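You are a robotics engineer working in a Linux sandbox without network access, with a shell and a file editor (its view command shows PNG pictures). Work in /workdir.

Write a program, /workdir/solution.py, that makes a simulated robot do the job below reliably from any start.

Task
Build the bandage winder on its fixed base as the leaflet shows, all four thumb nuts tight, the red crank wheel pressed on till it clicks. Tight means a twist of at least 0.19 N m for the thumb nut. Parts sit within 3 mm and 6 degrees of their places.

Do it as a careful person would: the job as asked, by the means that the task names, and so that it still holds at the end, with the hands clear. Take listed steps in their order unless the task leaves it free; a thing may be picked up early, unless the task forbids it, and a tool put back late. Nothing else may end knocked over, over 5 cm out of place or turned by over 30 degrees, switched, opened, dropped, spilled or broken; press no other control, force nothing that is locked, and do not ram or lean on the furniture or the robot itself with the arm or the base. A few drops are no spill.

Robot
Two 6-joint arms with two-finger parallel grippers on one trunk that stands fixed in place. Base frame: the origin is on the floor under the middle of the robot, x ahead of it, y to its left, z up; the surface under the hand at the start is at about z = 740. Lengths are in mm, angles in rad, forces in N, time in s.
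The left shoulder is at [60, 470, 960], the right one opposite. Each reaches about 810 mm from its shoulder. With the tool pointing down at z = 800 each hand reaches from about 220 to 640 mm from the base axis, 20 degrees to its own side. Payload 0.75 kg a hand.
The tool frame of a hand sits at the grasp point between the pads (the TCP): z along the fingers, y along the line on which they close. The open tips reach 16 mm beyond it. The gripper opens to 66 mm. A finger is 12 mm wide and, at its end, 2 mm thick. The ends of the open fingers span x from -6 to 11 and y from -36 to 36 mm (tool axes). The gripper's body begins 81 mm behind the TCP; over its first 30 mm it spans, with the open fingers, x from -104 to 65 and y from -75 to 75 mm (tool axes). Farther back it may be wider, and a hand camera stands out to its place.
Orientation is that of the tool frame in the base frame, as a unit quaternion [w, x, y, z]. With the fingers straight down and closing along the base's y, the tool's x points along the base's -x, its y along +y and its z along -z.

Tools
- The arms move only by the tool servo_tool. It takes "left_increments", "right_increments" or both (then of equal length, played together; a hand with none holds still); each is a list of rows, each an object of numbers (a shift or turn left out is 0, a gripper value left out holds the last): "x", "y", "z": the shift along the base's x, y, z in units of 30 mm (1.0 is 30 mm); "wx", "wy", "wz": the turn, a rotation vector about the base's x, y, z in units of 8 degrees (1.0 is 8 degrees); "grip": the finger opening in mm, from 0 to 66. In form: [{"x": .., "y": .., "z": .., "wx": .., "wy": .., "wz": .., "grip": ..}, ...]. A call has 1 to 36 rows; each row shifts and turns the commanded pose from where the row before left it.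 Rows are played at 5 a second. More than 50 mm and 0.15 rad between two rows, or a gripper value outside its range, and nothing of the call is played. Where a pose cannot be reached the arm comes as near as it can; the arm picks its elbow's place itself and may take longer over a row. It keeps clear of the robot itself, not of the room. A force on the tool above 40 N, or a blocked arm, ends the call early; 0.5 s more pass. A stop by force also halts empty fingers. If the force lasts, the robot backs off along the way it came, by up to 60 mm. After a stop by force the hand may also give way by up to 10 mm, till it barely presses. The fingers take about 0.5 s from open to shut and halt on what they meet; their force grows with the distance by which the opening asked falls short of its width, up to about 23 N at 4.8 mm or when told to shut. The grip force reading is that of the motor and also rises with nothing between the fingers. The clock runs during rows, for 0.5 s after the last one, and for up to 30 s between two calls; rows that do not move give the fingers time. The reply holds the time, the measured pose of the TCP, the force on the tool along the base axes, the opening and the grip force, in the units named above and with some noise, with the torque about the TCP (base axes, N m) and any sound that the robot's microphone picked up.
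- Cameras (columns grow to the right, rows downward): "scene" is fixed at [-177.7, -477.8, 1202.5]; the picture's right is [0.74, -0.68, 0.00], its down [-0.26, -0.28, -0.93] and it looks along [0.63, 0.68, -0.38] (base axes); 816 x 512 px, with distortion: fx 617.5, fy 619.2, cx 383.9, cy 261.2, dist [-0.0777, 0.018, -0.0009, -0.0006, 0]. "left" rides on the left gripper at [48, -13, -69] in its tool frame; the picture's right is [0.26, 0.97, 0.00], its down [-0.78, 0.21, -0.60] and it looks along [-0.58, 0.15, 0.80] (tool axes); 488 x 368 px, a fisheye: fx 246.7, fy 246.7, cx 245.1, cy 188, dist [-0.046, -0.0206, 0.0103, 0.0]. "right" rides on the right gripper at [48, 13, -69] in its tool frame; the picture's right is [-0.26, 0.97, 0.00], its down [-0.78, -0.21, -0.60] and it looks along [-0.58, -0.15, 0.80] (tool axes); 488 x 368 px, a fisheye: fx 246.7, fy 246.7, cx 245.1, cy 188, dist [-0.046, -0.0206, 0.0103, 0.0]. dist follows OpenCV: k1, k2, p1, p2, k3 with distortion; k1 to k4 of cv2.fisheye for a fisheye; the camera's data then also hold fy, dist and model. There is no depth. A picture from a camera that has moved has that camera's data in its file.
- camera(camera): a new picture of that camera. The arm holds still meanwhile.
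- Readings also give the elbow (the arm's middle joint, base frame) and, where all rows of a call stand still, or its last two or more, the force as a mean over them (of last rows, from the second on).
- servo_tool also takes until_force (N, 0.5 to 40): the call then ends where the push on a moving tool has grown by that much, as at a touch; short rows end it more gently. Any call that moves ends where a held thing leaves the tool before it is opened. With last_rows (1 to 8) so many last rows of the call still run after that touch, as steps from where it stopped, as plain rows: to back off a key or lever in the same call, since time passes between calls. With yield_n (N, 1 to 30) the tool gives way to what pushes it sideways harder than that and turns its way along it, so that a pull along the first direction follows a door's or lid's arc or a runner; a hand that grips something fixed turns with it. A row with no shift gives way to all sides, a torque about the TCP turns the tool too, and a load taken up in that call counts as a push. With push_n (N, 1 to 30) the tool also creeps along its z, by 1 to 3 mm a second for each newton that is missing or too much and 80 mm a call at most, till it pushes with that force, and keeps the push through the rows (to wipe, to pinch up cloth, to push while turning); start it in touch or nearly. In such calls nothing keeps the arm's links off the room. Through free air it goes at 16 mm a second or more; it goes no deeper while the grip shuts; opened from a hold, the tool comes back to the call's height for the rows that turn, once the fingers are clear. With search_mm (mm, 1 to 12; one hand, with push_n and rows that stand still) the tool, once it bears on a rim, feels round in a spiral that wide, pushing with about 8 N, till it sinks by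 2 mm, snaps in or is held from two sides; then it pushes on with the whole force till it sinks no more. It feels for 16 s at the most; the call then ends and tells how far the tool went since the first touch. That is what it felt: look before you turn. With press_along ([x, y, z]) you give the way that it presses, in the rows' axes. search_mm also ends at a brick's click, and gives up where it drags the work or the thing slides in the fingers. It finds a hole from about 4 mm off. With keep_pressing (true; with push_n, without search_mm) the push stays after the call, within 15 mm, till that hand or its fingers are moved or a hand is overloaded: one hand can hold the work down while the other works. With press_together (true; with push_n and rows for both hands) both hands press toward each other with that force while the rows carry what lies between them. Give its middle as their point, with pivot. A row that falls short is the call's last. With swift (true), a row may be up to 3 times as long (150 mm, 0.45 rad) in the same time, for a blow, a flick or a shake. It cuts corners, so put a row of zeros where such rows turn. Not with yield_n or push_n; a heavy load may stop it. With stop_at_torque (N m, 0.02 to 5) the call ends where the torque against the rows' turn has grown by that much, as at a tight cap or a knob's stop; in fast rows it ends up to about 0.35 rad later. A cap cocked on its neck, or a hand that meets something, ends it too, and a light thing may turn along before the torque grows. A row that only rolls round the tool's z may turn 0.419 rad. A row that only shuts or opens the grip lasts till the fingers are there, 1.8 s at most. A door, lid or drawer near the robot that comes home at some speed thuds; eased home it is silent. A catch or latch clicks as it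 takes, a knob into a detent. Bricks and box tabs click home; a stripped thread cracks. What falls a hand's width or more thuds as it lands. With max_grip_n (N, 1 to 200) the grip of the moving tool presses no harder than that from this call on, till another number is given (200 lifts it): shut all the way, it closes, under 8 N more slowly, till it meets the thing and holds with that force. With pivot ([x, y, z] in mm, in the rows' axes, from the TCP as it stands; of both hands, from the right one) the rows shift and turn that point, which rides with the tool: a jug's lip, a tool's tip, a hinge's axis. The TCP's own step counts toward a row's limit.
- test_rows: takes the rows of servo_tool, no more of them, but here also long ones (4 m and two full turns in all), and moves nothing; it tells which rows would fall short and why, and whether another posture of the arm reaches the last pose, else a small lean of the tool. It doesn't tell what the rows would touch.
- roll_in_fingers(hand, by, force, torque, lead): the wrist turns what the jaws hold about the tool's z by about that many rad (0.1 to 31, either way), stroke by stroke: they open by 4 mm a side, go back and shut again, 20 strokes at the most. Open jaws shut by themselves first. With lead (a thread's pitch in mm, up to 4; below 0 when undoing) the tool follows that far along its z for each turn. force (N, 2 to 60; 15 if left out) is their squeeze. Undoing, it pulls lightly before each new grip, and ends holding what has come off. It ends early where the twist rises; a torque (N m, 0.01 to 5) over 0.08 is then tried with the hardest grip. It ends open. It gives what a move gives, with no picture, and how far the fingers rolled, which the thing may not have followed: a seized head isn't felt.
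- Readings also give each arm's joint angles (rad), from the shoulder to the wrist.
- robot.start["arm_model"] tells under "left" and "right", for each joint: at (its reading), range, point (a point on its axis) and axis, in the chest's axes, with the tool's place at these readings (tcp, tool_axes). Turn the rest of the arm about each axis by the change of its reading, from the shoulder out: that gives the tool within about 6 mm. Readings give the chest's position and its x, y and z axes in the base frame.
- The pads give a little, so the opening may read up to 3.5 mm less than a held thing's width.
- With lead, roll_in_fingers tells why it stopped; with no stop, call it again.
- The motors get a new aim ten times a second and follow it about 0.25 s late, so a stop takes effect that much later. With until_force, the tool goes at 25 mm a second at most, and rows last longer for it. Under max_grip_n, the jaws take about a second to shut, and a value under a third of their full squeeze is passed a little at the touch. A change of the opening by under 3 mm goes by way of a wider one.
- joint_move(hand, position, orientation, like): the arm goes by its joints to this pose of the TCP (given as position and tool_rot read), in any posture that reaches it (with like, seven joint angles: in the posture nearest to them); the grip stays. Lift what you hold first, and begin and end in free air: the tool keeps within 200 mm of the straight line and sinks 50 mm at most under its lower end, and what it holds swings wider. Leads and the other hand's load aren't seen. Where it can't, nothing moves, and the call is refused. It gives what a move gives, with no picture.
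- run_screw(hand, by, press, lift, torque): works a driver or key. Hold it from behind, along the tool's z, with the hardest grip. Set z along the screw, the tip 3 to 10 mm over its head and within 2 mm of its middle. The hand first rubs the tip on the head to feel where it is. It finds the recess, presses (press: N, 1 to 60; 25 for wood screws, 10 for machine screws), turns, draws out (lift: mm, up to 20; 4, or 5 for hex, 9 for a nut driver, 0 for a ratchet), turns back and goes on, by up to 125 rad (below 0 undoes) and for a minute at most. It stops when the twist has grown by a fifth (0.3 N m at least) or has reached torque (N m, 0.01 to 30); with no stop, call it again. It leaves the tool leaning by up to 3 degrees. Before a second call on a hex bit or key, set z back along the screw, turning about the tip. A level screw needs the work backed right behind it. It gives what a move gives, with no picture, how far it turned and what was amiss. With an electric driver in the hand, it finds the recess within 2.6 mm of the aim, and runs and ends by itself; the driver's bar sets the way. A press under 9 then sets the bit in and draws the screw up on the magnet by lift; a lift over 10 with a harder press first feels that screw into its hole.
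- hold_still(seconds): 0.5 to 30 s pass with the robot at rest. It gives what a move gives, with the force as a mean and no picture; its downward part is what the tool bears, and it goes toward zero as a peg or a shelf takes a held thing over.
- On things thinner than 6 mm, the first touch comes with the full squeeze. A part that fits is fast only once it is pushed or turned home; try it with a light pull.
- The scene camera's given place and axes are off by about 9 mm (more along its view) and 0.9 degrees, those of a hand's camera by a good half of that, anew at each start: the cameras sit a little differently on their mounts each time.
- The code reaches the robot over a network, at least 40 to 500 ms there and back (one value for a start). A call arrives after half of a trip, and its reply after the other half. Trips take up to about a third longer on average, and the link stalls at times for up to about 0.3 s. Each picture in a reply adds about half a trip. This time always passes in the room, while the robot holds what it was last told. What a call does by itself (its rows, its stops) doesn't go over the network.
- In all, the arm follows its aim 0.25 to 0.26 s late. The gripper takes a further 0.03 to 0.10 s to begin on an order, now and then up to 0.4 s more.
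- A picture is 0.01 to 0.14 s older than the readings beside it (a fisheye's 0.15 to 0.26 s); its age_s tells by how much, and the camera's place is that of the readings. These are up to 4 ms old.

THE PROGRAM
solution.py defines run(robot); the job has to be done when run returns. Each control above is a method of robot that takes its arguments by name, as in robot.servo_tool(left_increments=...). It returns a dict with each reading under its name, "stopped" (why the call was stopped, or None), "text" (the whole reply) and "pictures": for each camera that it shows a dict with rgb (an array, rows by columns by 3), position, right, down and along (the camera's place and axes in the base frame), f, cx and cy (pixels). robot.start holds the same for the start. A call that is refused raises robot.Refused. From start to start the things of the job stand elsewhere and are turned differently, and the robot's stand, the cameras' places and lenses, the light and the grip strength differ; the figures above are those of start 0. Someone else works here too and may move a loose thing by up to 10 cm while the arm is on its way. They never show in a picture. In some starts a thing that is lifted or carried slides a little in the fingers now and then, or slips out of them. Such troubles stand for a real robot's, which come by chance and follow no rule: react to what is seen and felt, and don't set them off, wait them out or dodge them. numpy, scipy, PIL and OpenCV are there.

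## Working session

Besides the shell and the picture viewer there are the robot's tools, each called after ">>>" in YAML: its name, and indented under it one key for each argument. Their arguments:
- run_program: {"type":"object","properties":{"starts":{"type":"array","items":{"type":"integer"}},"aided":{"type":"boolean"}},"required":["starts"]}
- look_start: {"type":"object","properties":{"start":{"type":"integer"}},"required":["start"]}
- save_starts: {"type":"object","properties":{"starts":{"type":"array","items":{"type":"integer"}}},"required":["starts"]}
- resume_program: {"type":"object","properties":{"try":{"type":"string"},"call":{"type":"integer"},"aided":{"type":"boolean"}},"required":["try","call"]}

Start 0 reads:
time: 0.0
left_position: [344.2, 332.0, 1116.4]
left_tool_rot: [-0.003, -0.001, 1.0, 0.002]
left_wrist_force: [-0.1, -0.1, 0.1]
left_ft_torque: [0.05, 0.02, 0.01]
left_gripper_width: 66.0
left_grip_force: 0.0
left_joint angles: [0.452, -0.124, 0.0, 1.524, 0.0, 1.749, 0.454]
left_elbow: [81.4, 459.3, 1262.0]
right_position: [352.0, -39.3, 991.0]
right_tool_rot: [-0.003, -0.002, 1.0, -0.006]
right_wrist_force: [0.0, 0.3, 0.9]
right_ft_torque: [-0.03, 0.04, 0.0]
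right_gripper_width: 66.2
right_grip_force: 0.0
right_joint angles: [0.976, 0.623, 0.0, 0.874, 0.002, 1.656, 0.97]
right_elbow: [185.9, -286.4, 1170.8]
chest position: [-0.1, 0.1, 960.0]
chest axes: [[1.0, 0.0004, 0.0], [-0.0004, 1.0, 0.0], [0.0, 0.0, 1.0]]
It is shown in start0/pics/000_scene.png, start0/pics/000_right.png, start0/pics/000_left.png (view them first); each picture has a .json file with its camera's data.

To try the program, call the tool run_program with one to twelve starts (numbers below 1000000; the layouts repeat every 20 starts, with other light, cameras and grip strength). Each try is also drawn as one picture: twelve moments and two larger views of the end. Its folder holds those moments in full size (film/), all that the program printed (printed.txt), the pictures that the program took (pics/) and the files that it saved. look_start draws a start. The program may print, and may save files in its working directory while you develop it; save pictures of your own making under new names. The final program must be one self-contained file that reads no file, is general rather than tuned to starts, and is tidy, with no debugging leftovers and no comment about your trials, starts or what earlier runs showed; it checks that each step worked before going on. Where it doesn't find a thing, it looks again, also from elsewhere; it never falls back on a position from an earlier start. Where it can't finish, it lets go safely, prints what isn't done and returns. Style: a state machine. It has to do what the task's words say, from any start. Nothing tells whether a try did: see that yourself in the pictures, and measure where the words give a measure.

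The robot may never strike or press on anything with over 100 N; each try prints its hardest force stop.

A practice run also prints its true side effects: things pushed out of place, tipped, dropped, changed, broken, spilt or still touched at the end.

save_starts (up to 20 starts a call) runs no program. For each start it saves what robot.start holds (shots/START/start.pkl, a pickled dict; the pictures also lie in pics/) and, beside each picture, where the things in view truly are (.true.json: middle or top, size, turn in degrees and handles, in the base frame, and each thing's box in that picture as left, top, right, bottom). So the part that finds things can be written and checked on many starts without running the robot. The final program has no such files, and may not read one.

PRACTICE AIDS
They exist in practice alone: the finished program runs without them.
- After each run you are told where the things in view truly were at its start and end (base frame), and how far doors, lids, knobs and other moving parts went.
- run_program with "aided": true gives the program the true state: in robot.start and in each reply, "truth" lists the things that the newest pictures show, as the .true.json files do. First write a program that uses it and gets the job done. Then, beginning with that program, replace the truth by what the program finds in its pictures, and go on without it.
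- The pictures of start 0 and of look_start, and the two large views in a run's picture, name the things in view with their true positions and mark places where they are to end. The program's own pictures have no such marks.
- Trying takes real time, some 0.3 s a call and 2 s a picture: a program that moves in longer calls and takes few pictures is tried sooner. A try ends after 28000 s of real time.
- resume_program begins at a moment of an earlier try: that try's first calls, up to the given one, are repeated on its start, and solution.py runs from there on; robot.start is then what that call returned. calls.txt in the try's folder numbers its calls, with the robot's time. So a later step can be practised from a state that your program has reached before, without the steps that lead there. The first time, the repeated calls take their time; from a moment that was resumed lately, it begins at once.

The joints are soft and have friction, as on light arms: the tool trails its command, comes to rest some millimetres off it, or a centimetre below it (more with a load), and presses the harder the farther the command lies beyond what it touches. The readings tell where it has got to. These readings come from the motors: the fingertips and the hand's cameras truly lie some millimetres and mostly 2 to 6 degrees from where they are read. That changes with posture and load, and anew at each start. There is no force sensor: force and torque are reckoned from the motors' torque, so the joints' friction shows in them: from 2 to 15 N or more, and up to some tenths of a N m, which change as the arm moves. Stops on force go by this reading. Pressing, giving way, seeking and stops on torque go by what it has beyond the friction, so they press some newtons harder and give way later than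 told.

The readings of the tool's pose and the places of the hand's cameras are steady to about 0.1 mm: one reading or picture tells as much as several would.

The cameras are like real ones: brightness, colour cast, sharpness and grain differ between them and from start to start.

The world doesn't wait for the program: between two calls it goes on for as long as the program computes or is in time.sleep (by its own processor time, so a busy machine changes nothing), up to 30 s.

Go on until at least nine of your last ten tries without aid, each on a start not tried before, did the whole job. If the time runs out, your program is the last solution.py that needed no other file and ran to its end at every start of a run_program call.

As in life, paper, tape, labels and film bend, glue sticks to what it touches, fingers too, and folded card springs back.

```bash
cd /workdir; ls -laR . | head -50; cat start0/pics/*.json; nproc; free -g; python3 -c "import numpy, scipy, cv2; print(numpy.__version__, scipy.__version__, cv2.__version__)"
```

```text
.:
total 16
drwxr-xr-x  4 agent agent 4096 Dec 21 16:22 .
drwxr-xr-x 22 root  root  4096 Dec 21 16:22 ..
drwxr-xr-x  2 agent agent 4096 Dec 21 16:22 pics
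drwxr-xr-x  3 agent agent 4096 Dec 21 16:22 start0

./pics:
total 8
drwxr-xr-x 2 agent agent 4096 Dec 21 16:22 .
drwxr-xr-x 4 agent agent 4096 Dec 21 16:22 ..

./start0:
total 12
drwxr-xr-x 3 agent agent 4096 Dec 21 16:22 .
drwxr-xr-x 4 agent agent 4096 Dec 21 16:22 ..
drwxr-xr-x 2 agent agent 4096 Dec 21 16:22 pics

./start0/pics:
total 972
drwxr-xr-x 2 agent agent   4096 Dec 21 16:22 .
drwxr-xr-x 3 agent agent   4096 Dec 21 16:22 ..
-rw-r--r-- 1 agent agent    267 Jan  1  1970 000_left.json
-rw-r--r-- 1 agent agent 234481 Jan  1  1970 000_left.png
-rw-r--r-- 1 agent agent    270 Jan  1  1970 000_right.json
-rw-r--r-- 1 agent agent 228001 Jan  1  1970 000_right.png
-rw-r--r-- 1 agent agent    275 Jan  1  1970 000_scene.json
-rw-r--r-- 1 agent agent 506274 Jan  1  1970 000_scene.png
{"position": [297.4, 319.1, 1185.5], "right": [-0.2583, 0.9661, 0.0037], "down": [0.7792, 0.2061, 0.5918], "along": [0.571, 0.1558, -0.806], "f": 246.7, "cx": 245.1, "cy": 188.0, "fy": 246.7, "dist": [-0.046, -0.0206, 0.0103, 0.0], "model": "fisheye", "age_s": 0.218}{"position": [304.1, -27.1, 1060.6], "right": [0.2513, 0.9678, -0.013], "down": [0.7813, -0.1949, 0.5929], "along": [0.5713, -0.1592, -0.8051], "f": 246.7, "cx": 245.1, "cy": 188.0, "fy": 246.7, "dist": [-0.046, -0.0206, 0.0103, 0.0], "model": "fisheye", "age_s": 0.236}{"position": [-177.7, -477.8, 1202.5], "right": [0.7367, -0.6762, 0.0], "down": [-0.255, -0.2778, -0.9262], "along": [0.6263, 0.6823, -0.3771], "f": 617.5, "cx": 383.9, "cy": 261.2, "fy": 619.2, "dist": [-0.0777, 0.018, -0.0009, -0.0006, 0], "model": "radial", "age_s": 0.08}2
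               total        used        free      shared  buff/cache   available
Mem:               3           0           3           0           0           3
Swap:              0           0           0
2.3.5 1.16.1 4.12.0
```

View /workdir/start0/pics/000_scene.png

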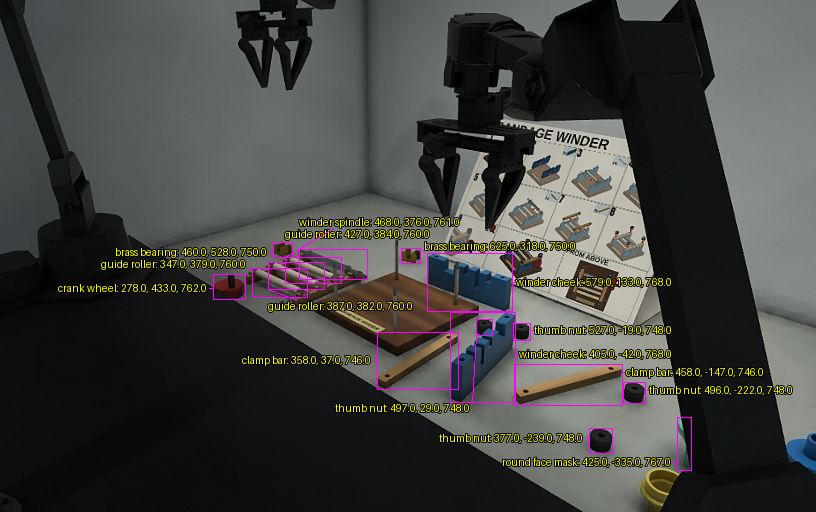

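View /workdir/start0/pics/000_right.png

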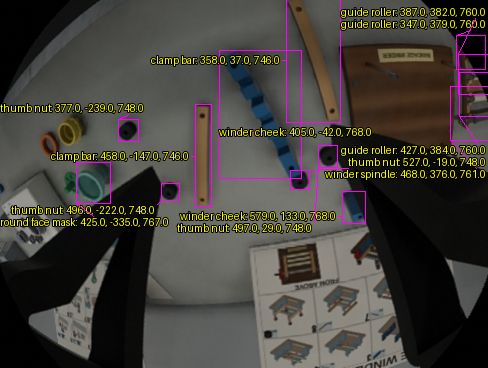

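View /workdir/start0/pics/000_left.png

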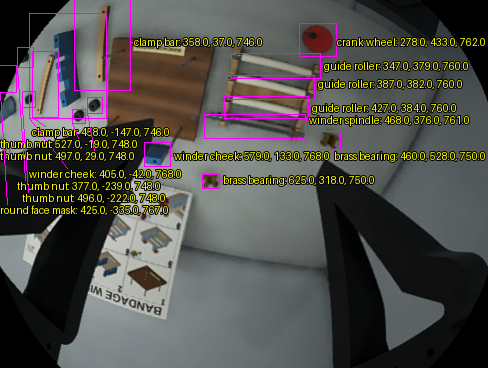

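>>> save_starts:
  starts: [0,1,2,3,4,5,6,7,8,9,10,11,12,13,14,15,16,17,18,19]

```text
shots/0: start.pkl, pics/000_scene.true.json, pics/000_right.true.json, pics/000_left.true.json
shots/1: start.pkl, pics/000_scene.true.json, pics/000_right.true.json, pics/000_left.true.json
shots/2: start.pkl, pics/000_scene.true.json, pics/000_right.true.json, pics/000_left.true.json
shots/3: start.pkl, pics/000_scene.true.json, pics/000_right.true.json, pics/000_left.true.json
shots/4: start.pkl, pics/000_scene.true.json, pics/000_right.true.json, pics/000_left.true.json
shots/5: start.pkl, pics/000_scene.true.json, pics/000_right.true.json, pics/000_left.true.json
shots/6: start.pkl, pics/000_scene.true.json, pics/000_right.true.json, pics/000_left.true.json
shots/7: start.pkl, pics/000_scene.true.json, pics/000_right.true.json, pics/000_left.true.json
shots/8: start.pkl, pics/000_scene.true.json, pics/000_right.true.json, pics/000_left.true.json
shots/9: start.pkl, pics/000_scene.true.json, pics/000_right.true.json, pics/000_left.true.json
shots/10: start.pkl, pics/000_scene.true.json, pics/000_right.true.json, pics/000_left.true.json
shots/11: start.pkl, pics/000_scene.true.json, pics/000_right.true.json, pics/000_left.true.json
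shots/12: start.pkl, pics/000_scene.true.json, pics/000_right.true.json, pics/000_left.true.json
shots/13: start.pkl, pics/000_scene.true.json, pics/000_right.true.json, pics/000_left.true.json
shots/14: start.pkl, pics/000_scene.true.json, pics/000_right.true.json, pics/000_left.true.json
shots/15: start.pkl, pics/000_scene.true.json, pics/000_right.true.json, pics/000_left.true.json
shots/16: start.pkl, pics/000_scene.true.json, pics/000_right.true.json, pics/000_left.true.json
shots/17: start.pkl, pics/000_scene.true.json, pics/000_right.true.json, pics/000_left.true.json
shots/18: start.pkl, pics/000_scene.true.json, pics/000_right.true.json, pics/000_left.true.json
shots/19: start.pkl, pics/000_scene.true.json, pics/000_right.true.json, pics/000_left.true.json
```

>>> look_start:
  start: 1

```text
time: 0.0
left_position: [285.5, 210.3, 1122.2]
left_tool_rot: [-0.002, 0.0, 1.0, 0.004]
left_wrist_force: [-0.5, -0.8, 0.2]
left_ft_torque: [0.02, 0.02, 0.0]
left_gripper_width: 66.2
left_grip_force: 0.1
left_joint angles: [0.855, -0.026, 0.0, 1.393, 0.0, 1.784, 0.855]
left_elbow: [93.9, 431.4, 1262.9]
right_position: [345.3, -78.4, 991.4]
right_tool_rot: [-0.004, 0.0, 1.0, -0.007]
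right_wrist_force: [-1.0, -0.3, 0.3]
right_ft_torque: [0.0, -0.04, -0.01]
right_gripper_width: 66.0
right_grip_force: 0.1
right_joint angles: [0.942, 0.466, 0.0, 1.14, 0.0, 1.553, 0.941]
right_elbow: [168.8, -317.9, 1199.1]
chest position: [-0.0, 0.1, 959.8]
chest axes: [[1.0, 0.0, 0.0], [0.0, 1.0, 0.0], [0.0, 0.0, 1.0]]
pictures: runs/002_start1/pics/000_scene.png, runs/002_start1/pics/000_right.png, runs/002_start1/pics/000_left.png
```

```bash
cd /workdir; ls -R shots/0 runs; cat shots/0/pics/000_scene.true.json; echo; python3 -c "
import pickle
d=pickle.load(open('shots/0/start.pkl','rb'))
for k,v in d.items():
    if k=='pictures':
        for c,p in v.items(): print(c,{a:(b if a!='rgb' else b.shape) for a,b in p.items()})
    else: print(k,repr(v))
"
```

```text
runs:
002_start1

runs/002_start1:
pics

runs/002_start1/pics:
000_left.json
000_left.png
000_right.json
000_right.png
000_scene.json
000_scene.png

shots/0:
pics
start.pkl

shots/0/pics:
000_left.json
000_left.png
000_left.true.json
000_right.json
000_right.png
000_right.true.json
000_scene.json
000_scene.png
000_scene.true.json
{"time_s": 0.0, "things": [{"name": "winder cheek", "centre": [579.0, 133.0, 768.0], "size": [16.0, 166.0, 56.0], "yaw": 4.0, "tilt": 0, "foot_top_z": [740.0, 796.0], "box": [427, 253, 512, 311]}, {"name": "brass bearing", "centre": [460.0, 528.0, 750.0], "size": [23.0, 32.0, 20.0], "yaw": 5.0, "tilt": 0, "foot_top_z": [740.0, 759.0], "box": [273, 242, 292, 257]}, {"name": "clamp bar", "centre": [458.0, -147.0, 746.0], "size": [16.0, 166.0, 12.0], "yaw": -112.0, "tilt": 0, "foot_top_z": [740.0, 752.0], "box": [514, 364, 622, 405]}, {"name": "winder cheek", "centre": [405.0, -42.0, 768.0], "size": [16.0, 166.0, 56.0], "yaw": -77.0, "tilt": 0, "foot_top_z": [740.0, 796.0], "box": [450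, 312, 515, 402]}, {"name": "brass bearing", "centre": [625.0, 318.0, 750.0], "size": [23.0, 32.0, 20.0], "yaw": 18.0, "tilt": 0, "foot_top_z": [740.0, 759.0], "box": [401, 248, 420, 263]}, {"name": "clamp bar", "centre": [358.0, 37.0, 746.0], "size": [16.0, 166.0, 12.0], "yaw": 95.0, "tilt": 0, "foot_top_z": [740.0, 752.0], "box": [377, 332, 458, 389]}, {"name": "guide roller", "centre": [347.0, 379.0, 760.0], "size": [14.0, 14.0, 154.0], "yaw": 3.0, "tilt": 90, "foot_top_z": [752.0, 768.0], "box": [252, 268, 307, 297]}, {"name": "guide roller", "centre": [387.0, 382.0, 760.0], "size": [14.0, 14.0, 154.0], "yaw": 3.0, "tilt": 90, "foot_top_z": [752.0, 768.0], "box": [268, 262, 324, 289]}, {"name": "guide roller", "centre": [427.0, 384.0, 760.0], "size": [14.0, 14.0, 154.0], "yaw": 3.0, "tilt": 90, "foot_top_z": [752.0, 768.0], "box": [285, 257, 341, 283]}, {"name": "winder spindle", "centre": [468.0, 376.0, 761.0], "size": [18.0, 18.0, 188.0], "yaw": 3.0, "tilt": 90, "foot_top_z": [751.0, 771.0], "box": [299, 249, 367, 279]}, {"name": "thumb nut", "centre": [527.0, -19.0, 748.0], "size": [25.0, 25.0, 16.0], "yaw": -173.0, "tilt": 0, "foot_top_z": [740.0, 756.0], "box": [513, 323, 530, 340]}, {"name": "thumb nut", "centre": [497.0, 29.0, 748.0], "size": [25.0, 25.0, 16.0], "yaw": -110.0, "tilt": 0, "foot_top_z": [740.0, 756.0], "box": [476, 319, 492, 335]}, {"name": "thumb nut", "centre": [377.0, -239.0, 748.0], "size": [25.0, 25.0, 16.0], "yaw": -173.0, "tilt": 0, "foot_top_z": [740.0, 756.0], "box": [589, 428, 612, 453]}, {"name": "thumb nut", "centre": [496.0, -222.0, 748.0], "size": [25.0, 25.0, 16.0], "yaw": -153.0, "tilt": 0, "foot_top_z": [740.0, 756.0], "box": [623, 382, 645, 403]}, {"name": "crank wheel", "centre": [278.0, 433.0, 762.0], "size": [52.0, 52.0, 44.0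], "yaw": -98.0, "tilt": 0, "foot_top_z": [740.0, 784.0], "box": [213, 274, 245, 299]}, {"name": "round face mask", "centre": [425.0, -335.0, 767.0], "size": [58.0, 58.0, 54.0], "yaw": 90.0, "tilt": 0, "foot_top_z": [740.0, 794.0], "box": [677, 417, 691, 470]}]}
stopped None
text 'time: 0.0\nleft_position: [344.2, 332.0, 1116.4]\nleft_tool_rot: [-0.003, -0.001, 1.0, 0.002]\nleft_wrist_force: [-0.1, -0.1, 0.1]\nleft_ft_torque: [0.05, 0.02, 0.01]\nleft_gripper_width: 66.0\nleft_grip_force: 0.0\nleft_joint angles: [0.452, -0.124, 0.0, 1.524, 0.0, 1.749, 0.454]\nleft_elbow: [81.4, 459.3, 1262.0]\nright_position: [352.0, -39.3, 991.0]\nright_tool_rot: [-0.003, -0.002, 1.0, -0.006]\nright_wrist_force: [0.0, 0.3, 0.9]\nright_ft_torque: [-0.03, 0.04, 0.0]\nright_gripper_width: 66.2\nright_grip_force: 0.0\nright_joint angles: [0.976, 0.623, 0.0, 0.874, 0.002, 1.656, 0.97]\nright_elbow: [185.9, -286.4, 1170.8]\nchest position: [-0.1, 0.1, 960.0]\nchest axes: [[1.0, 0.0004, 0.0], [-0.0004, 1.0, 0.0], [0.0, 0.0, 1.0]]'
time 0.0
left_position [344.2, 332.0, 1116.4]
left_tool_rot [-0.003, -0.001, 1.0, 0.002]
left_wrist_force [-0.1, -0.1, 0.1]
left_ft_torque [0.05, 0.02, 0.01]
left_gripper_width 66.0
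left_grip_force 0.0
left_joint angles [0.452, -0.124, 0.0, 1.524, 0.0, 1.749, 0.454]
left_elbow [81.4, 459.3, 1262.0]
right_position [352.0, -39.3, 991.0]
right_tool_rot [-0.003, -0.002, 1.0, -0.006]
right_wrist_force [0.0, 0.3, 0.9]
right_ft_torque [-0.03, 0.04, 0.0]
right_gripper_width 66.2
right_grip_force 0.0
right_joint angles [0.976, 0.623, 0.0, 0.874, 0.002, 1.656, 0.97]
right_elbow [185.9, -286.4, 1170.8]
chest position [-0.1, 0.1, 960.0]
chest axes [[1.0, 0.0004, 0.0], [-0.0004, 1.0, 0.0], [0.0, 0.0, 1.0]]
scene {'position': array([-177.7, -477.8, 1202.5]), 'right': array([ 0.7367, -0.6762,  0.    ]), 'down': array([-0.255 , -0.2778, -0.9262]), 'along': array([ 0.6263,  0.6823, -0.3771]), 'f': 617.5, 'cx': 383.9, 'cy': 261.2, 'fy': 619.2, 'dist': array([-0.0777,  0.018 , -0.0009, -0.0006,  0.    ]), 'model': 'radial', 'age_s': 0.08, 'rgb': (512, 816, 3)}
right {'position': array([ 304.1,  -27.1, 1060.6]), 'right': array([ 0.2513,  0.9678, -0.013 ]), 'down': array([ 0.7813, -0.1949,  0.5929]), 'along': array([ 0.5713, -0.1592, -0.8051]), 'f': 246.7, 'cx': 245.1, 'cy': 188.0, 'fy': 246.7, 'dist': array([-0.046 , -0.0206,  0.0103,  0.    ]), 'model': 'fisheye', 'age_s': 0.236, 'rgb': (368, 488, 3)}
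left {'position': array([ 297.4,  319.1, 1185.5]), 'right': array([-0.2583,  0.9661,  0.0037]), 'down': array([0.7792, 0.2061, 0.5918]), 'along': array([ 0.571 ,  0.1558, -0.806 ]), 'f': 246.7, 'cx': 245.1, 'cy': 188.0, 'fy': 246.7, 'dist': array([-0.046 , -0.0206,  0.0103,  0.    ]), 'model': 'fisheye', 'age_s': 0.218, 'rgb': (368, 488, 3)}
arm_model {'left': {'at': [0.45256, -0.12374, 0.0, 1.52332, -0.00035, 1.74969, 0.45344], 'range': [[-3.05433, 3.05433], [-1.81514, 1.22173], [0.0, 0.0], [0.03491, 3.10669], [-3.05433, 3.05433], [-1.8326, 2.19911], [-3.05433, 3.05433]], 'point': [[60.0, 470.0, -48.0], [60.0, 470.0, 0.0], [60.0, 470.0, 0.0], [79.9, 460.3, 305.1], [257.1, 374.2, 339.1], [345.7, 331.1, 356.1], [345.0, 331.5, 251.4]], 'axis': [[0.0, 0.0, -1.0], [0.4372, 0.8994, 0.0], [0.0, 0.0, 0.0], [0.4372, 0.8994, 0.0], [-0.8862, 0.4308, -0.1703], [0.4372, 0.8994, 0.0004], [0.0067, -0.0037, 1.0]], 'slides': [False, False, False, False, False, False, False], 'tcp': [344.5, 331.8, 156.4], 'tool_axes': [[-1.0, -0.0018, 0.0059], [-0.0018, 1.0, 0.0037], [-0.0059, 0.0037, -1.0]]}, 'right': {'at': [0.97477, 0.62326, 0.0, 0.87493, 0.00105, 1.65597, 0.9697], 'range': [[-3.05433, 3.05433], [-1.81514, 1.22173], [0.0, 0.0], [0.03491, 3.10669], [-3.05433, 3.05433], [-1.8326, 2.19911], [-3.05433, 3.05433]], 'point': [[60.0, -470.0, -48.1], [60.0, -470.0, 0.0], [60.0, -470.0, 0.0], [185.4, -285.1, 208.8], [297.4, -120.0, 223.4], [353.4, -37.5, 230.6], [352.6, -38.5, 125.9]], 'axis': [[0.0, 0.0, 1.0], [-0.8276, 0.5613, 0.0], [0.0, 0.0, 0.0], [-0.8276, 0.5613, 0.0], [0.5599, 0.8254, 0.0726], [-0.8276, 0.5613, 0.001], [-0.0079, -0.0098, -0.9999]], 'slides': [False, False, False, False, False, False, False], 'tcp': [351.9, -39.4, 30.9], 'tool_axes': [[-1.0, -0.0043, 0.0072], [-0.0043, 0.9999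, -0.0098], [-0.0071, -0.0098, -0.9999]]}}
```

View /workdir/runs/002_start1/pics/000_scene.png

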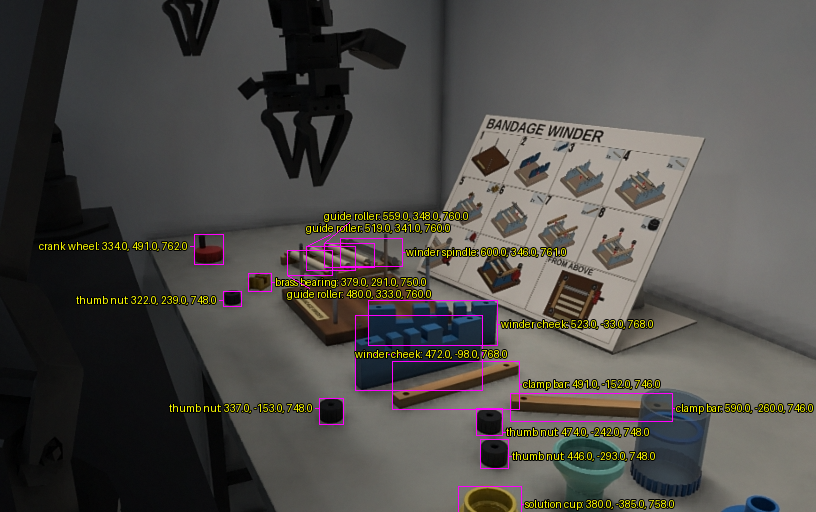

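```bash
cd /workdir; mkdir -p tmp; cat > tmp/mont.py <<'E'
import pickle, numpy as np, cv2
D=[pickle.load(open(f'shots/{i}/start.pkl','rb')) for i in range(20)]
for cam,cols in (('scene',2),('left',4),('right',4)):
    ims=[cv2.cvtColor(d['pictures'][cam]['rgb'],cv2.COLOR_RGB2BGR).copy() for d in D]
    for i,im in enumerate(ims): cv2.putText(im,str(i),(5,25),0,0.8,(0,255,255),2)
    n=6 if cam=='scene' else 12
    for k in range(0,20,n):
        s=ims[k:k+n]
        while len(s)%cols: s.append(np.zeros_like(s[0]))
        cv2.imwrite(f'tmp/m_{cam}_{k}.png',np.vstack([np.hstack(s[j:j+cols]) for j in range(0,len(s),cols)]))
for i,d in enumerate(D):
    print(i,d['left_position'],d['right_position'],d['pictures']['scene']['position'],d['pictures']['scene']['along'],d['pictures']['scene']['f'],d['pictures']['left']['f'],d['pictures']['left']['cx'],d['pictures']['left']['rgb'].shape, d['chest position'])
E
python3 tmp/mont.py
```

```text
0 [344.2, 332.0, 1116.4] [352.0, -39.3, 991.0] [-177.7 -477.8 1202.5] [ 0.6263  0.6823 -0.3771] 617.5 246.7 245.1 (368, 488, 3) [-0.1, 0.1, 960.0]
1 [285.5, 210.3, 1122.2] [345.3, -78.4, 991.4] [ 128.7 -738.4 1088.3] [ 0.3868  0.877  -0.2849] 674.8 246.7 245.1 (368, 488, 3) [-0.0, 0.1, 959.8]
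2 [354.7, 273.2, 1018.3] [277.1, -84.9, 1068.2] [  -91.6 -1064.5  1413.8] [ 0.4039  0.8193 -0.407 ] 674.8 246.7 245.1 (368, 488, 3) [0.0, 0.0, 959.8]
3 [353.3, 224.2, 1035.9] [345.2, -77.2, 991.0] [ 247.1 -767.5 1241.4] [ 0.2298  0.8607 -0.4543] 550.1 246.7 245.1 (368, 488, 3) [0.1, -0.0, 959.9]
4 [270.3, 106.2, 1074.7] [330.6, -126.0, 1017.0] [ 191.4 -509.  1625.8] [ 0.2955  0.491  -0.8195] 486.5 246.7 245.1 (368, 488, 3) [-0.0, 0.2, 959.9]
5 [288.5, 206.0, 1123.2] [343.5, -86.4, 1027.4] [  30.3 -674.4 1104.8] [ 0.4907  0.8029 -0.3384] 673.6 246.7 245.1 (368, 488, 3) [0.1, -0.0, 959.8]
6 [364.4, 205.8, 1049.9] [281.5, -69.8, 1047.6] [   9.  -677.  1268.6] [ 0.4483  0.7367 -0.5062] 674.8 246.7 245.1 (368, 488, 3) [-0.2, -0.0, 960.0]
7 [297.0, 192.6, 1122.6] [282.3, -66.6, 1065.2] [-196.4 -878.4 1313.4] [ 0.5202  0.7713 -0.3668] 674.8 246.7 245.1 (368, 488, 3) [0.0, -0.2, 960.1]
8 [367.5, 200.2, 1042.2] [333.2, -118.0, 992.6] [   23.  -1115.1  1197.4] [ 0.3791  0.8909 -0.2504] 674.8 246.7 245.1 (368, 488, 3) [0.0, 0.0, 960.0]
9 [327.5, 135.7, 992.2] [329.1, -129.0, 992.3] [  42.7 -792.9 1160.6] [ 0.372   0.8692 -0.3258] 626.3 246.7 245.1 (368, 488, 3) [0.1, -0.0, 960.0]
10 [306.5, 178.1, 1109.9] [279.5, -76.3, 1062.8] [ -478.6 -1351.1  1506.3] [ 0.4888  0.7921 -0.3657] 674.8 246.7 245.1 (368, 488, 3) [0.1, -0.1, 959.9]
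11 [401.9, 268.1, 1027.8] [345.1, -80.9, 1029.3] [  -5.4 -990.5 1297.8] [ 0.3654  0.8564 -0.3647] 674.8 246.7 245.1 (368, 488, 3) [-0.0, -0.1, 959.9]
12 [350.7, 227.6, 1036.6] [344.9, -80.7, 1036.9] [  97.2 -751.3 1292.5] [ 0.5214  0.7214 -0.4558] 627.6 246.7 245.1 (368, 488, 3) [-0.0, 0.0, 960.0]
13 [350.4, 228.2, 1062.9] [344.8, -80.4, 991.5] [   0.  -714.8 1240.4] [ 0.4917  0.7611 -0.423 ] 674.8 246.7 245.1 (368, 488, 3) [-0.1, 0.1, 960.0]
14 [349.2, 231.2, 1074.2] [285.9, -48.3, 1047.7] [-280.5 -933.6 1315.4] [ 0.5461  0.7596 -0.3534] 674.8 246.7 245.1 (368, 488, 3) [-0.0, 0.2, 960.0]
15 [351.7, 327.1, 1115.9] [287.8, -38.4, 1044.7] [ 339.8 -811.2 1076.7] [ 0.1427  0.9608 -0.2377] 634.4 246.7 245.1 (368, 488, 3) [0.0, 0.1, 960.2]
16 [362.6, 208.0, 1023.1] [332.9, -119.7, 992.1] [-183.6 -799.4 1630.2] [ 0.466   0.6524 -0.5977] 674.8 246.7 245.1 (368, 488, 3) [-0.2, 0.1, 959.9]
17 [353.2, 224.0, 1038.0] [348.7, -60.9, 990.9] [ 268.8 -774.3 1197.4] [ 0.2281  0.8956 -0.3819] 593.7 246.7 245.1 (368, 488, 3) [0.1, 0.0, 960.0]
18 [312.7, 167.1, 1048.3] [276.8, -86.4, 1064.6] [  44.6 -741.5 1167.7] [ 0.4727  0.7975 -0.3749] 550.8 246.7 245.1 (368, 488, 3) [-0.1, -0.1, 960.0]
19 [310.3, 171.2, 1063.8] [341.8, -91.3, 1024.4] [ 157.7 -787.5 1174.4] [ 0.2737  0.8728 -0.4041] 620.5 246.7 245.1 (368, 488, 3) [-0.1, 0.0, 960.1]
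```

View /workdir/tmp/m_scene_0.png

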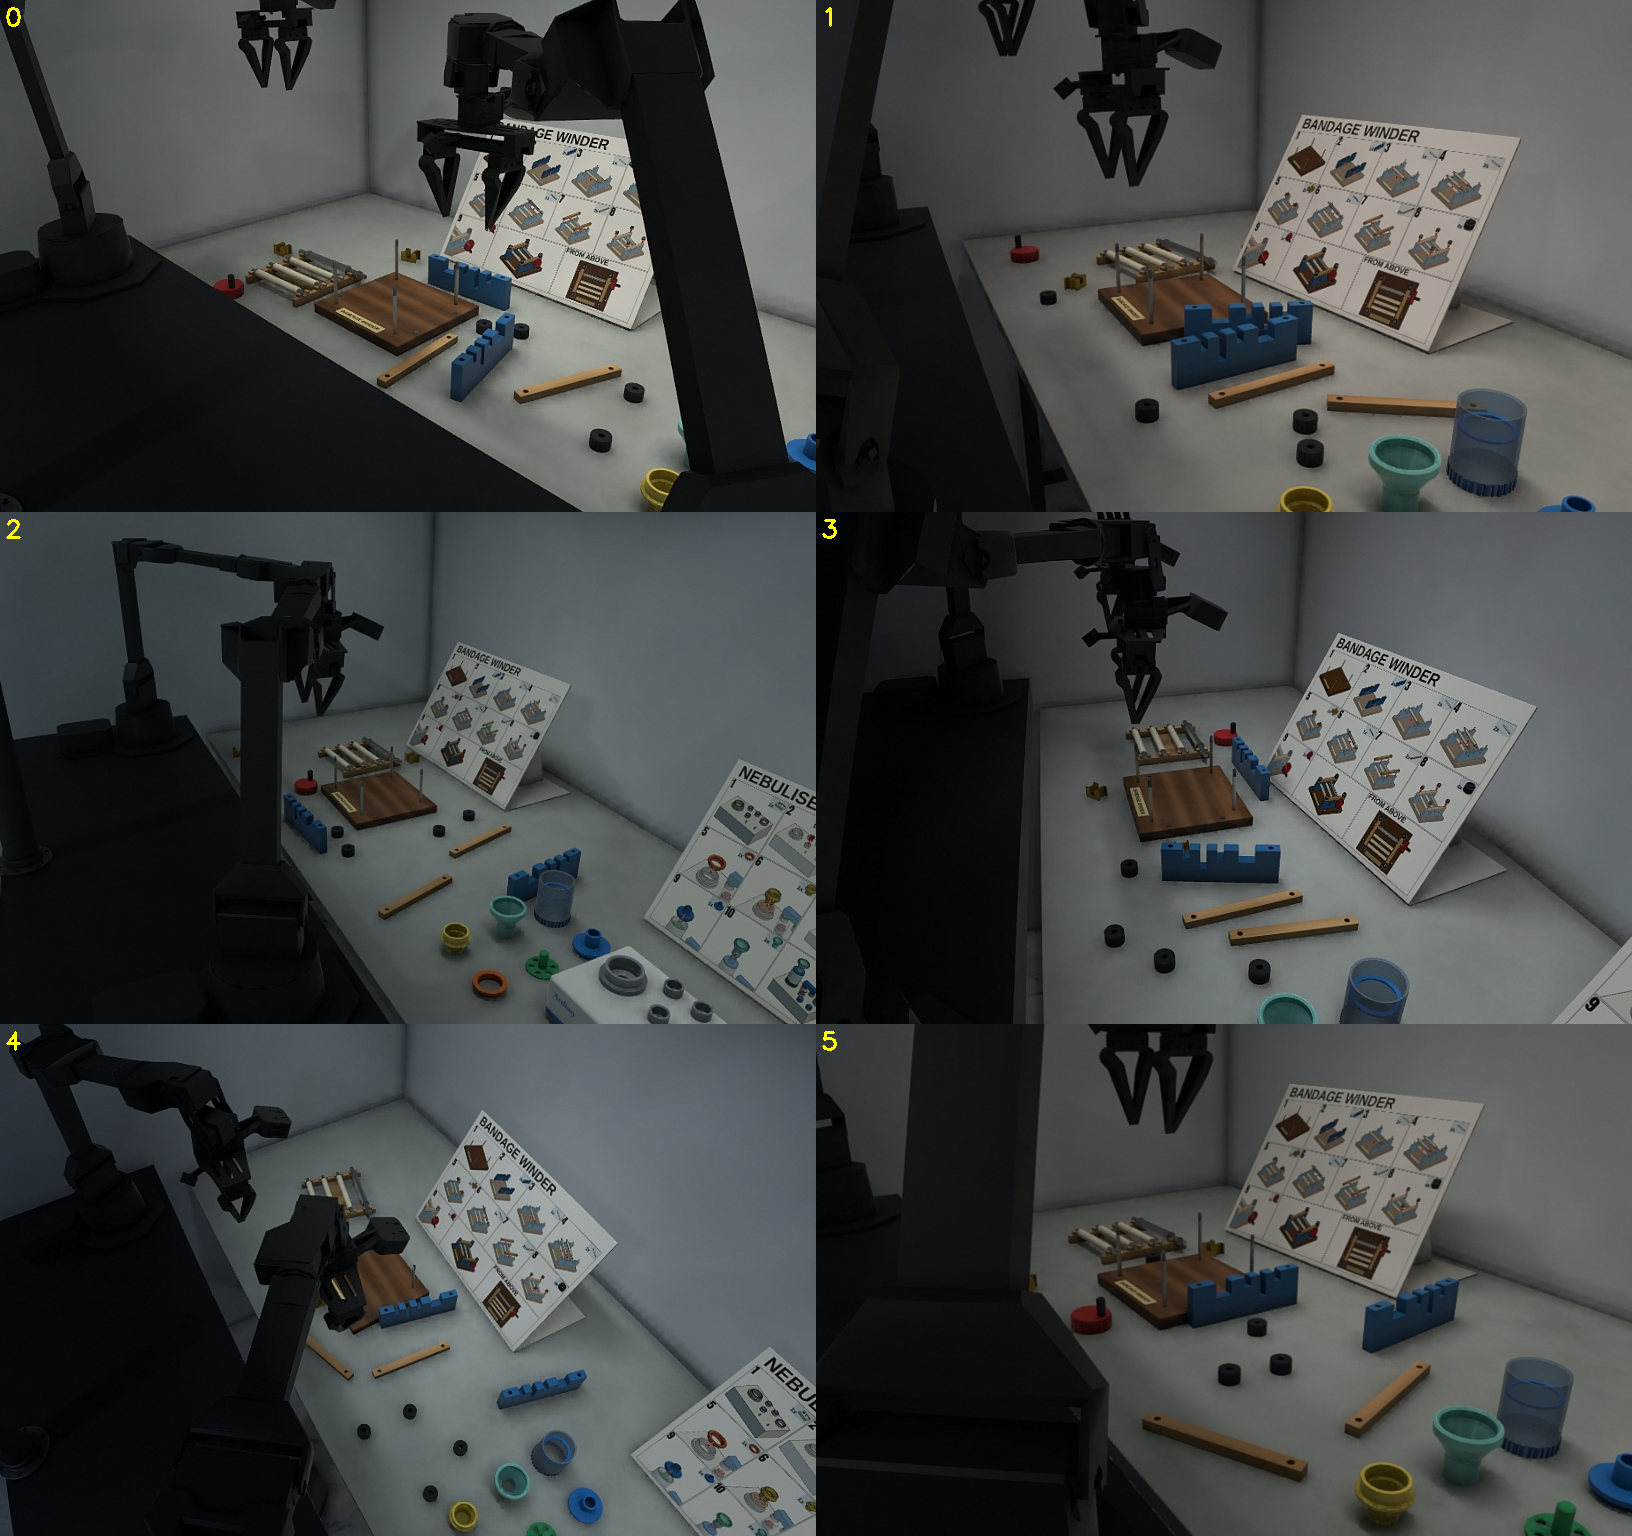

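View /workdir/tmp/m_left_0.png

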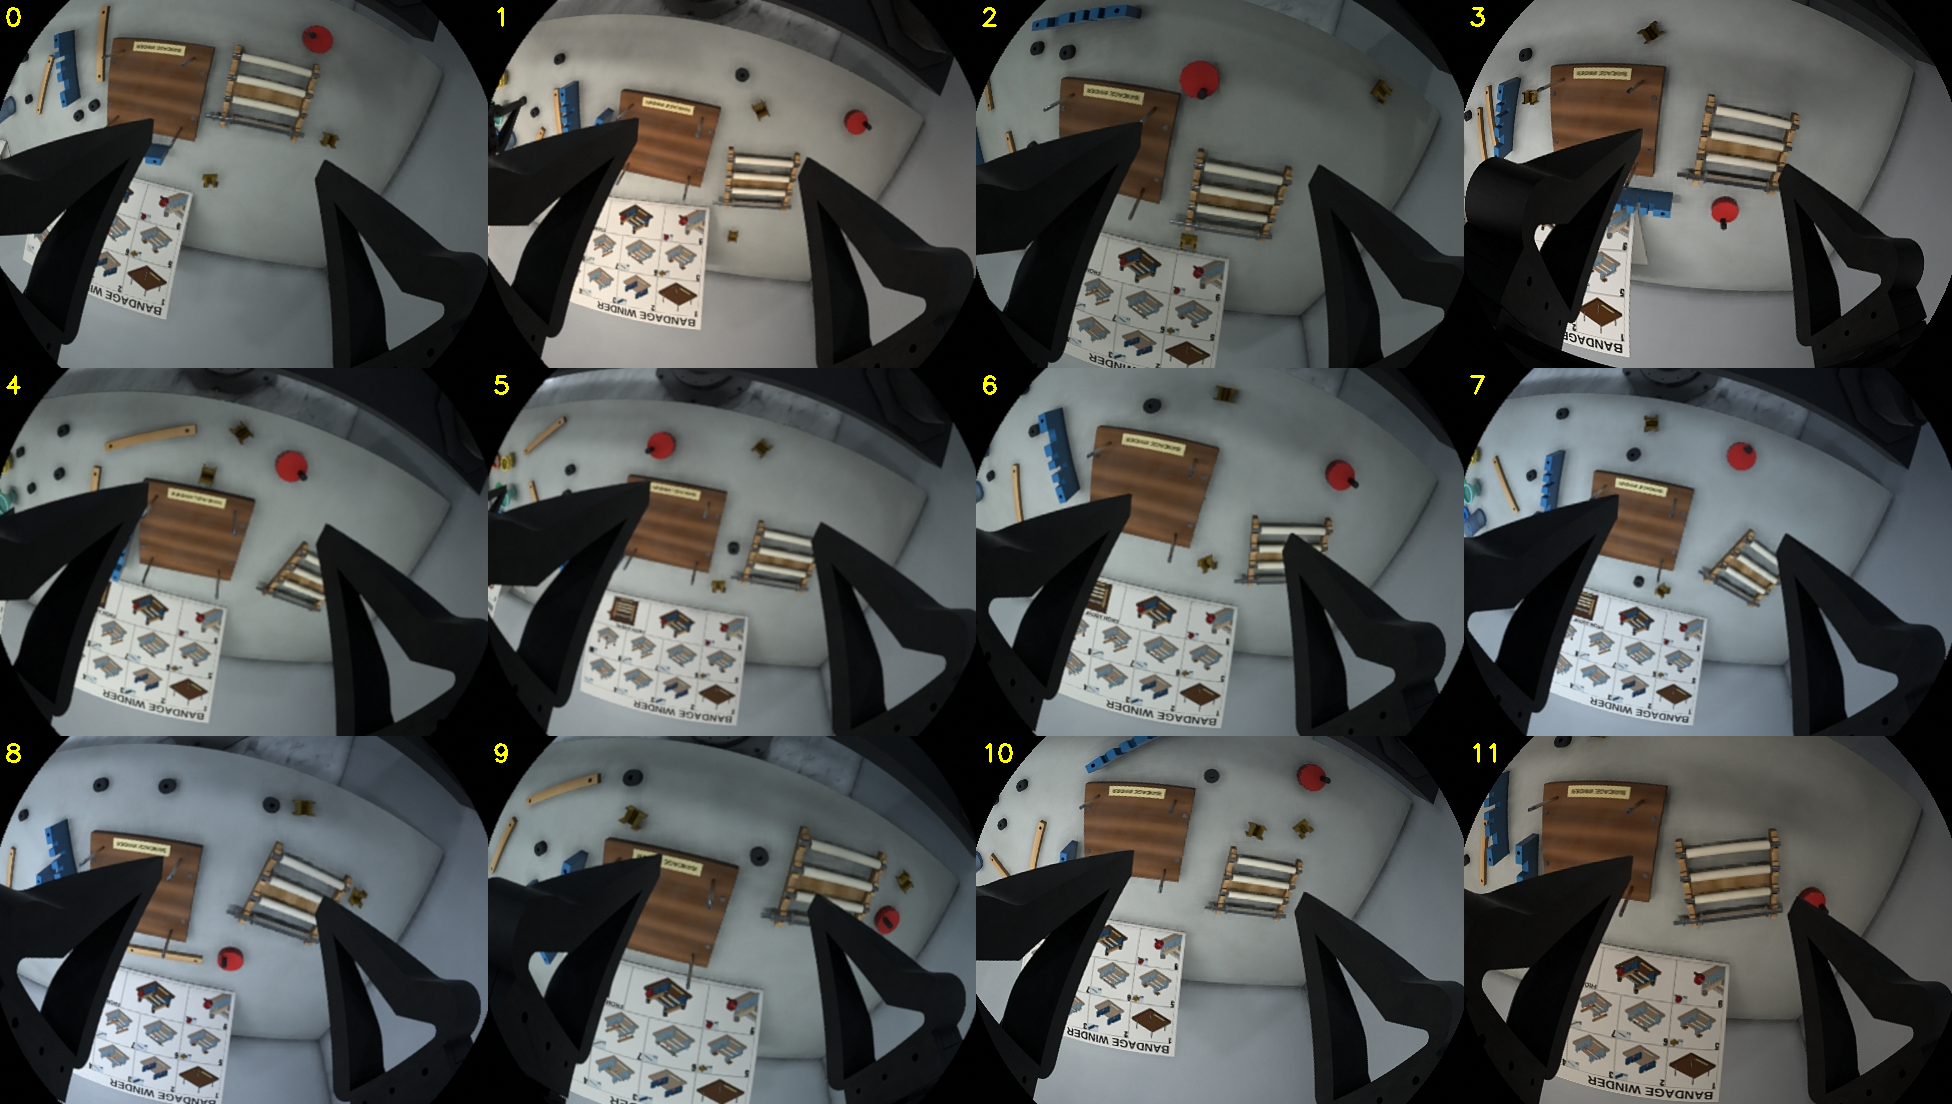

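```bash
cd /workdir; cat > tmp/lay.py <<'E'
import json
for i in range(20):
    T={}
    for c in ('scene','left','right'):
        for t in json.load(open(f'shots/{i}/pics/000_{c}.true.json'))['things']:
            T[(t['name'],tuple(t['centre']))]=t
    s=f'{i}: '
    ab={'winder cheek':'C','brass bearing':'B','clamp bar':'L','guide roller':'R','winder spindle':'S','thumb nut':'N','crank wheel':'W'}
    for k in sorted(T):
        t=T[k]
        if k[0] in ab:
            if k[0]=='thumb nut': s+=f"N({k[1][0]:.0f},{k[1][1]:.0f}) "
            else: s+=f"{ab[k[0]]}({k[1][0]:.0f},{k[1][1]:.0f},{t['yaw']:.0f}) "
        elif i in (2,4): print('   other',k,t['size'])
    print(s)
    if i<20: print('     z',sorted({(ab.get(k[0]),k[1][2],T[k]['tilt']) for k in T if k[0] in ab})) if i in(0,7) else None
E
python3 tmp/lay.py
```

```text
0: B(460,528,5) B(625,318,18) L(358,37,95) L(458,-147,-112) W(278,433,-98) R(347,379,3) R(387,382,3) R(427,384,3) N(377,-239) N(496,-222) N(497,29) N(527,-19) C(405,-42,-77) C(579,133,4) S(468,376,3) 
     z [('B', 750.0, 0), ('C', 768.0, 0), ('L', 746.0, 0), ('N', 748.0, 0), ('R', 760.0, 90), ('S', 761.0, 90), ('W', 762.0, 0)]
1: B(379,291,-46) B(733,336,-84) L(491,-152,-85) L(590,-260,57) W(334,491,118) R(480,333,11) R(519,341,11) R(559,348,11) N(322,239) N(337,-153) N(446,-293) N(474,-242) C(472,-98,-86) C(523,-33,71) S(600,346,11) 
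   other ('notched rest', (547.0, 343.0, 751.0)) [150.0, 160.0, 22.0]
2: B(284,507,75) B(667,287,-175) L(392,-240,-74) L(599,-129,-76) W(368,241,32) R(486,339,4) R(526,342,4) R(566,345,4) N(344,-55) N(353,21) N(540,-63) N(631,-32) C(295,50,-175) C(607,-314,98) S(607,338,4) 
3: B(293,140,-139) B(402,-85,176) L(453,-226,-87) L(500,-282,84) W(591,310,-2) R(399,315,0) R(439,315,0) R(479,315,0) N(280,-236) N(318,-103) N(332,-292) N(434,-336) C(442,-151,-107) C(582,126,-179) S(519,305,0) 
   other ('solution cup', (380.0, -435.0, 758.0)) [47.0, 47.0, 37.0]
4: B(285,116,141) B(369,81,86) L(320,-34,-163) L(467,-141,-97) W(317,209,74) R(493,357,-14) R(532,348,-14) R(571,338,-14) N(313,-222) N(356,-375) N(405,-232) N(446,-337) C(535,-59,-104) C(636,-331,-107) S(608,319,-14) 
5: B(295,260,62) B(623,250,14) L(320,-240,-152) L(517,-262,-72) W(327,80,-61) R(455,370,2) R(495,371,2) R(535,372,2) N(399,-136) N(461,-147) N(497,-51) N(512,260) C(519,8,88) C(661,-158,95) S(576,364,2) 
6: B(310,202,-175) B(617,263,-136) L(569,-191,-90) L(646,-51,157) W(365,424,95) R(490,387,17) R(528,399,17) R(566,411,17) N(323,-181) N(352,103) N(410,-129) N(519,-298) C(387,-302,-101) C(446,-47,111) S(608,413,17) 
7: B(288,113,103) B(654,206,-123) L(456,-247,123) L(589,-2,95) W(309,284,171) R(494,415,-22) R(532,400,-22) R(569,385,-22) N(285,-78) N(352,93) N(425,-147) N(642,146) C(446,-76,-96) C(597,-126,-90) S(602,361,-22) 
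     z [('B', 750.0, 0), ('C', 768.0, 0), ('L', 746.0, 0), ('N', 748.0, 0), ('R', 760.0, 90), ('S', 761.0, 90), ('W', 762.0, 0)]
8: B(345,300,17) B(464,459,91) L(569,-325,-115) L(687,126,3) W(662,264,-123) R(440,350,-8) R(480,345,-8) R(519,339,-8) N(356,253) N(359,96) N(363,-23) N(415,-239) C(509,-87,-76) C(604,-161,-104) S(557,324,-8) 
9: B(318,450,149) B(359,8,-20) L(327,-143,-166) L(442,-320,48) W(398,458,-100) R(321,309,7) R(361,314,7) R(400,319,7) N(302,-6) N(318,-300) N(371,191) N(431,-176) C(506,-96,-106) C(580,-180,-75) S(441,314,7) 
10: B(372,380,-122) B(401,291,-3) L(501,-172,67) L(568,-296,130) W(267,360,112) R(462,332,2) R(502,333,2) R(542,334,2) N(317,190) N(335,-200) N(356,-303) N(421,-277) C(269,58,33) C(552,-76,-102) S(582,325,2) 
11: B(287,217,-172) B(312,96,-11) L(354,-260,97) L(526,-171,72) W(529,498,97) R(467,322,20) R(505,336,20) R(542,350,20) N(324,39) N(330,-103) N(384,-180) N(544,-258) C(445,-92,-90) C(570,-16,83) S(583,354,20) 
12: B(373,100,152) B(687,153,-6) L(544,-207,91) L(642,-308,-121) W(404,187,-5) R(469,292,-1) R(509,291,-1) R(549,291,-1) N(363,-250) N(413,-138) N(464,-88) N(487,-279) C(606,-78,103) C(623,-130,-91) S(589,280,-1) 
13: B(312,14,60) B(323,409,-12) L(534,-246,9) L(538,-123,88) W(369,295,-58) R(524,353,-1) R(564,353,-1) R(604,352,-1) N(286,129) N(301,-67) N(464,-291) N(628,80) C(360,-235,17) C(523,-47,-79) S(644,341,-1) 
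14: B(399,532,103) B(620,398,-49) L(644,-262,14) L(659,-92,44) W(323,262,-81) R(423,390,6) R(463,394,6) R(502,398,6) N(327,19) N(342,148) N(357,-140) N(399,-245) C(472,-32,118) C(490,-103,-88) S(543,392,6) 
15: B(645,120,-58) B(689,289,-164) L(521,-200,-90) L(577,-146,-85) W(307,444,-127) R(426,374,-13) R(465,365,-13) R(504,357,-13) N(339,-215) N(366,124) N(374,-140) N(595,-297) C(405,-25,87) C(548,-65,91) S(541,338,-13) 
16: B(323,246,-131) B(614,150,68) L(485,-305,-69) L(577,36,162) W(320,386,-11) R(416,330,13) R(455,339,13) R(494,348,13) N(297,30) N(297,154) N(351,-231) N(482,-173) C(360,-91,-107) C(642,-126,-105) S(535,347,13) 
17: B(323,488,-144) B(332,108,-104) L(519,-177,-74) L(566,-294,90) W(521,509,-55) R(402,345,5) R(442,349,5) R(482,352,5) N(294,7) N(363,18) N(369,-27) N(634,172) C(487,-38,-88) C(505,-87,-81) S(523,346,5) 
18: B(284,78,-100) B(362,227,-141) L(300,-180,-177) L(455,-339,-89) W(346,440,26) R(447,267,14) R(486,276,14) R(525,286,14) N(283,-332) N(447,-225) N(531,-53) N(577,41) C(436,-113,-92) C(589,-134,177) S(566,286,14) 
19: B(302,234,-87) B(611,192,130) L(381,-328,-116) L(470,-210,-90) W(321,345,1) R(396,275,2) R(436,276,2) R(476,278,2) N(263,-90) N(268,43) N(309,99) N(340,-127) C(535,-67,-76) C(539,-158,-76) S(516,269,2) 
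```

```bash
cd /workdir; cat > tmp/c1.py <<'E'
import pickle, numpy as np, cv2
def ray(p,u,v):
    K=np.array([[p['f'],0,p['cx']],[0,p['fy'],p['cy']],[0,0,1]])
    pt=np.array([[[u,v]]],float)
    n=(cv2.fisheye.undistortPoints(pt,K,np.array(p['dist'])) if p['model']=='fisheye' else cv2.undistortPoints(pt,K,np.array(p['dist']))).ravel()
    return n[0]*p['right']+n[1]*p['down']+p['along']
def onz(p,u,v,z):
    r=ray(p,u,v); return p['position']+r*(z-p['position'][2])/r[2]
d=pickle.load(open('shots/1/start.pkl','rb'));p=d['pictures']['scene']
print(onz(p,612,351,740),onz(p,420,283,740))
d=pickle.load(open('shots/3/start.pkl','rb'));p=d['pictures']['scene']
print(onz(p,594,392,740),onz(p,445,258,740))
d=pickle.load(open('shots/1/start.pkl','rb'));p=d['pictures']['scene']
im=cv2.cvtColor(p['rgb'],cv2.COLOR_RGB2BGR)[100:360,410:720]
cv2.imwrite('tmp/a.png',cv2.resize(cv2.convertScaleAbs(im,alpha=1.5),None,fx=4,fy=4,interpolation=cv2.INTER_CUBIC))
E
python3 tmp/c1.py
```

```text
[ 704.76538317 -145.54670565  740.        ] [605.23209235 195.76307871 740.        ]
[ 679.23287874 -277.06989113  740.        ] [624.328826   164.16782926 740.        ]
```

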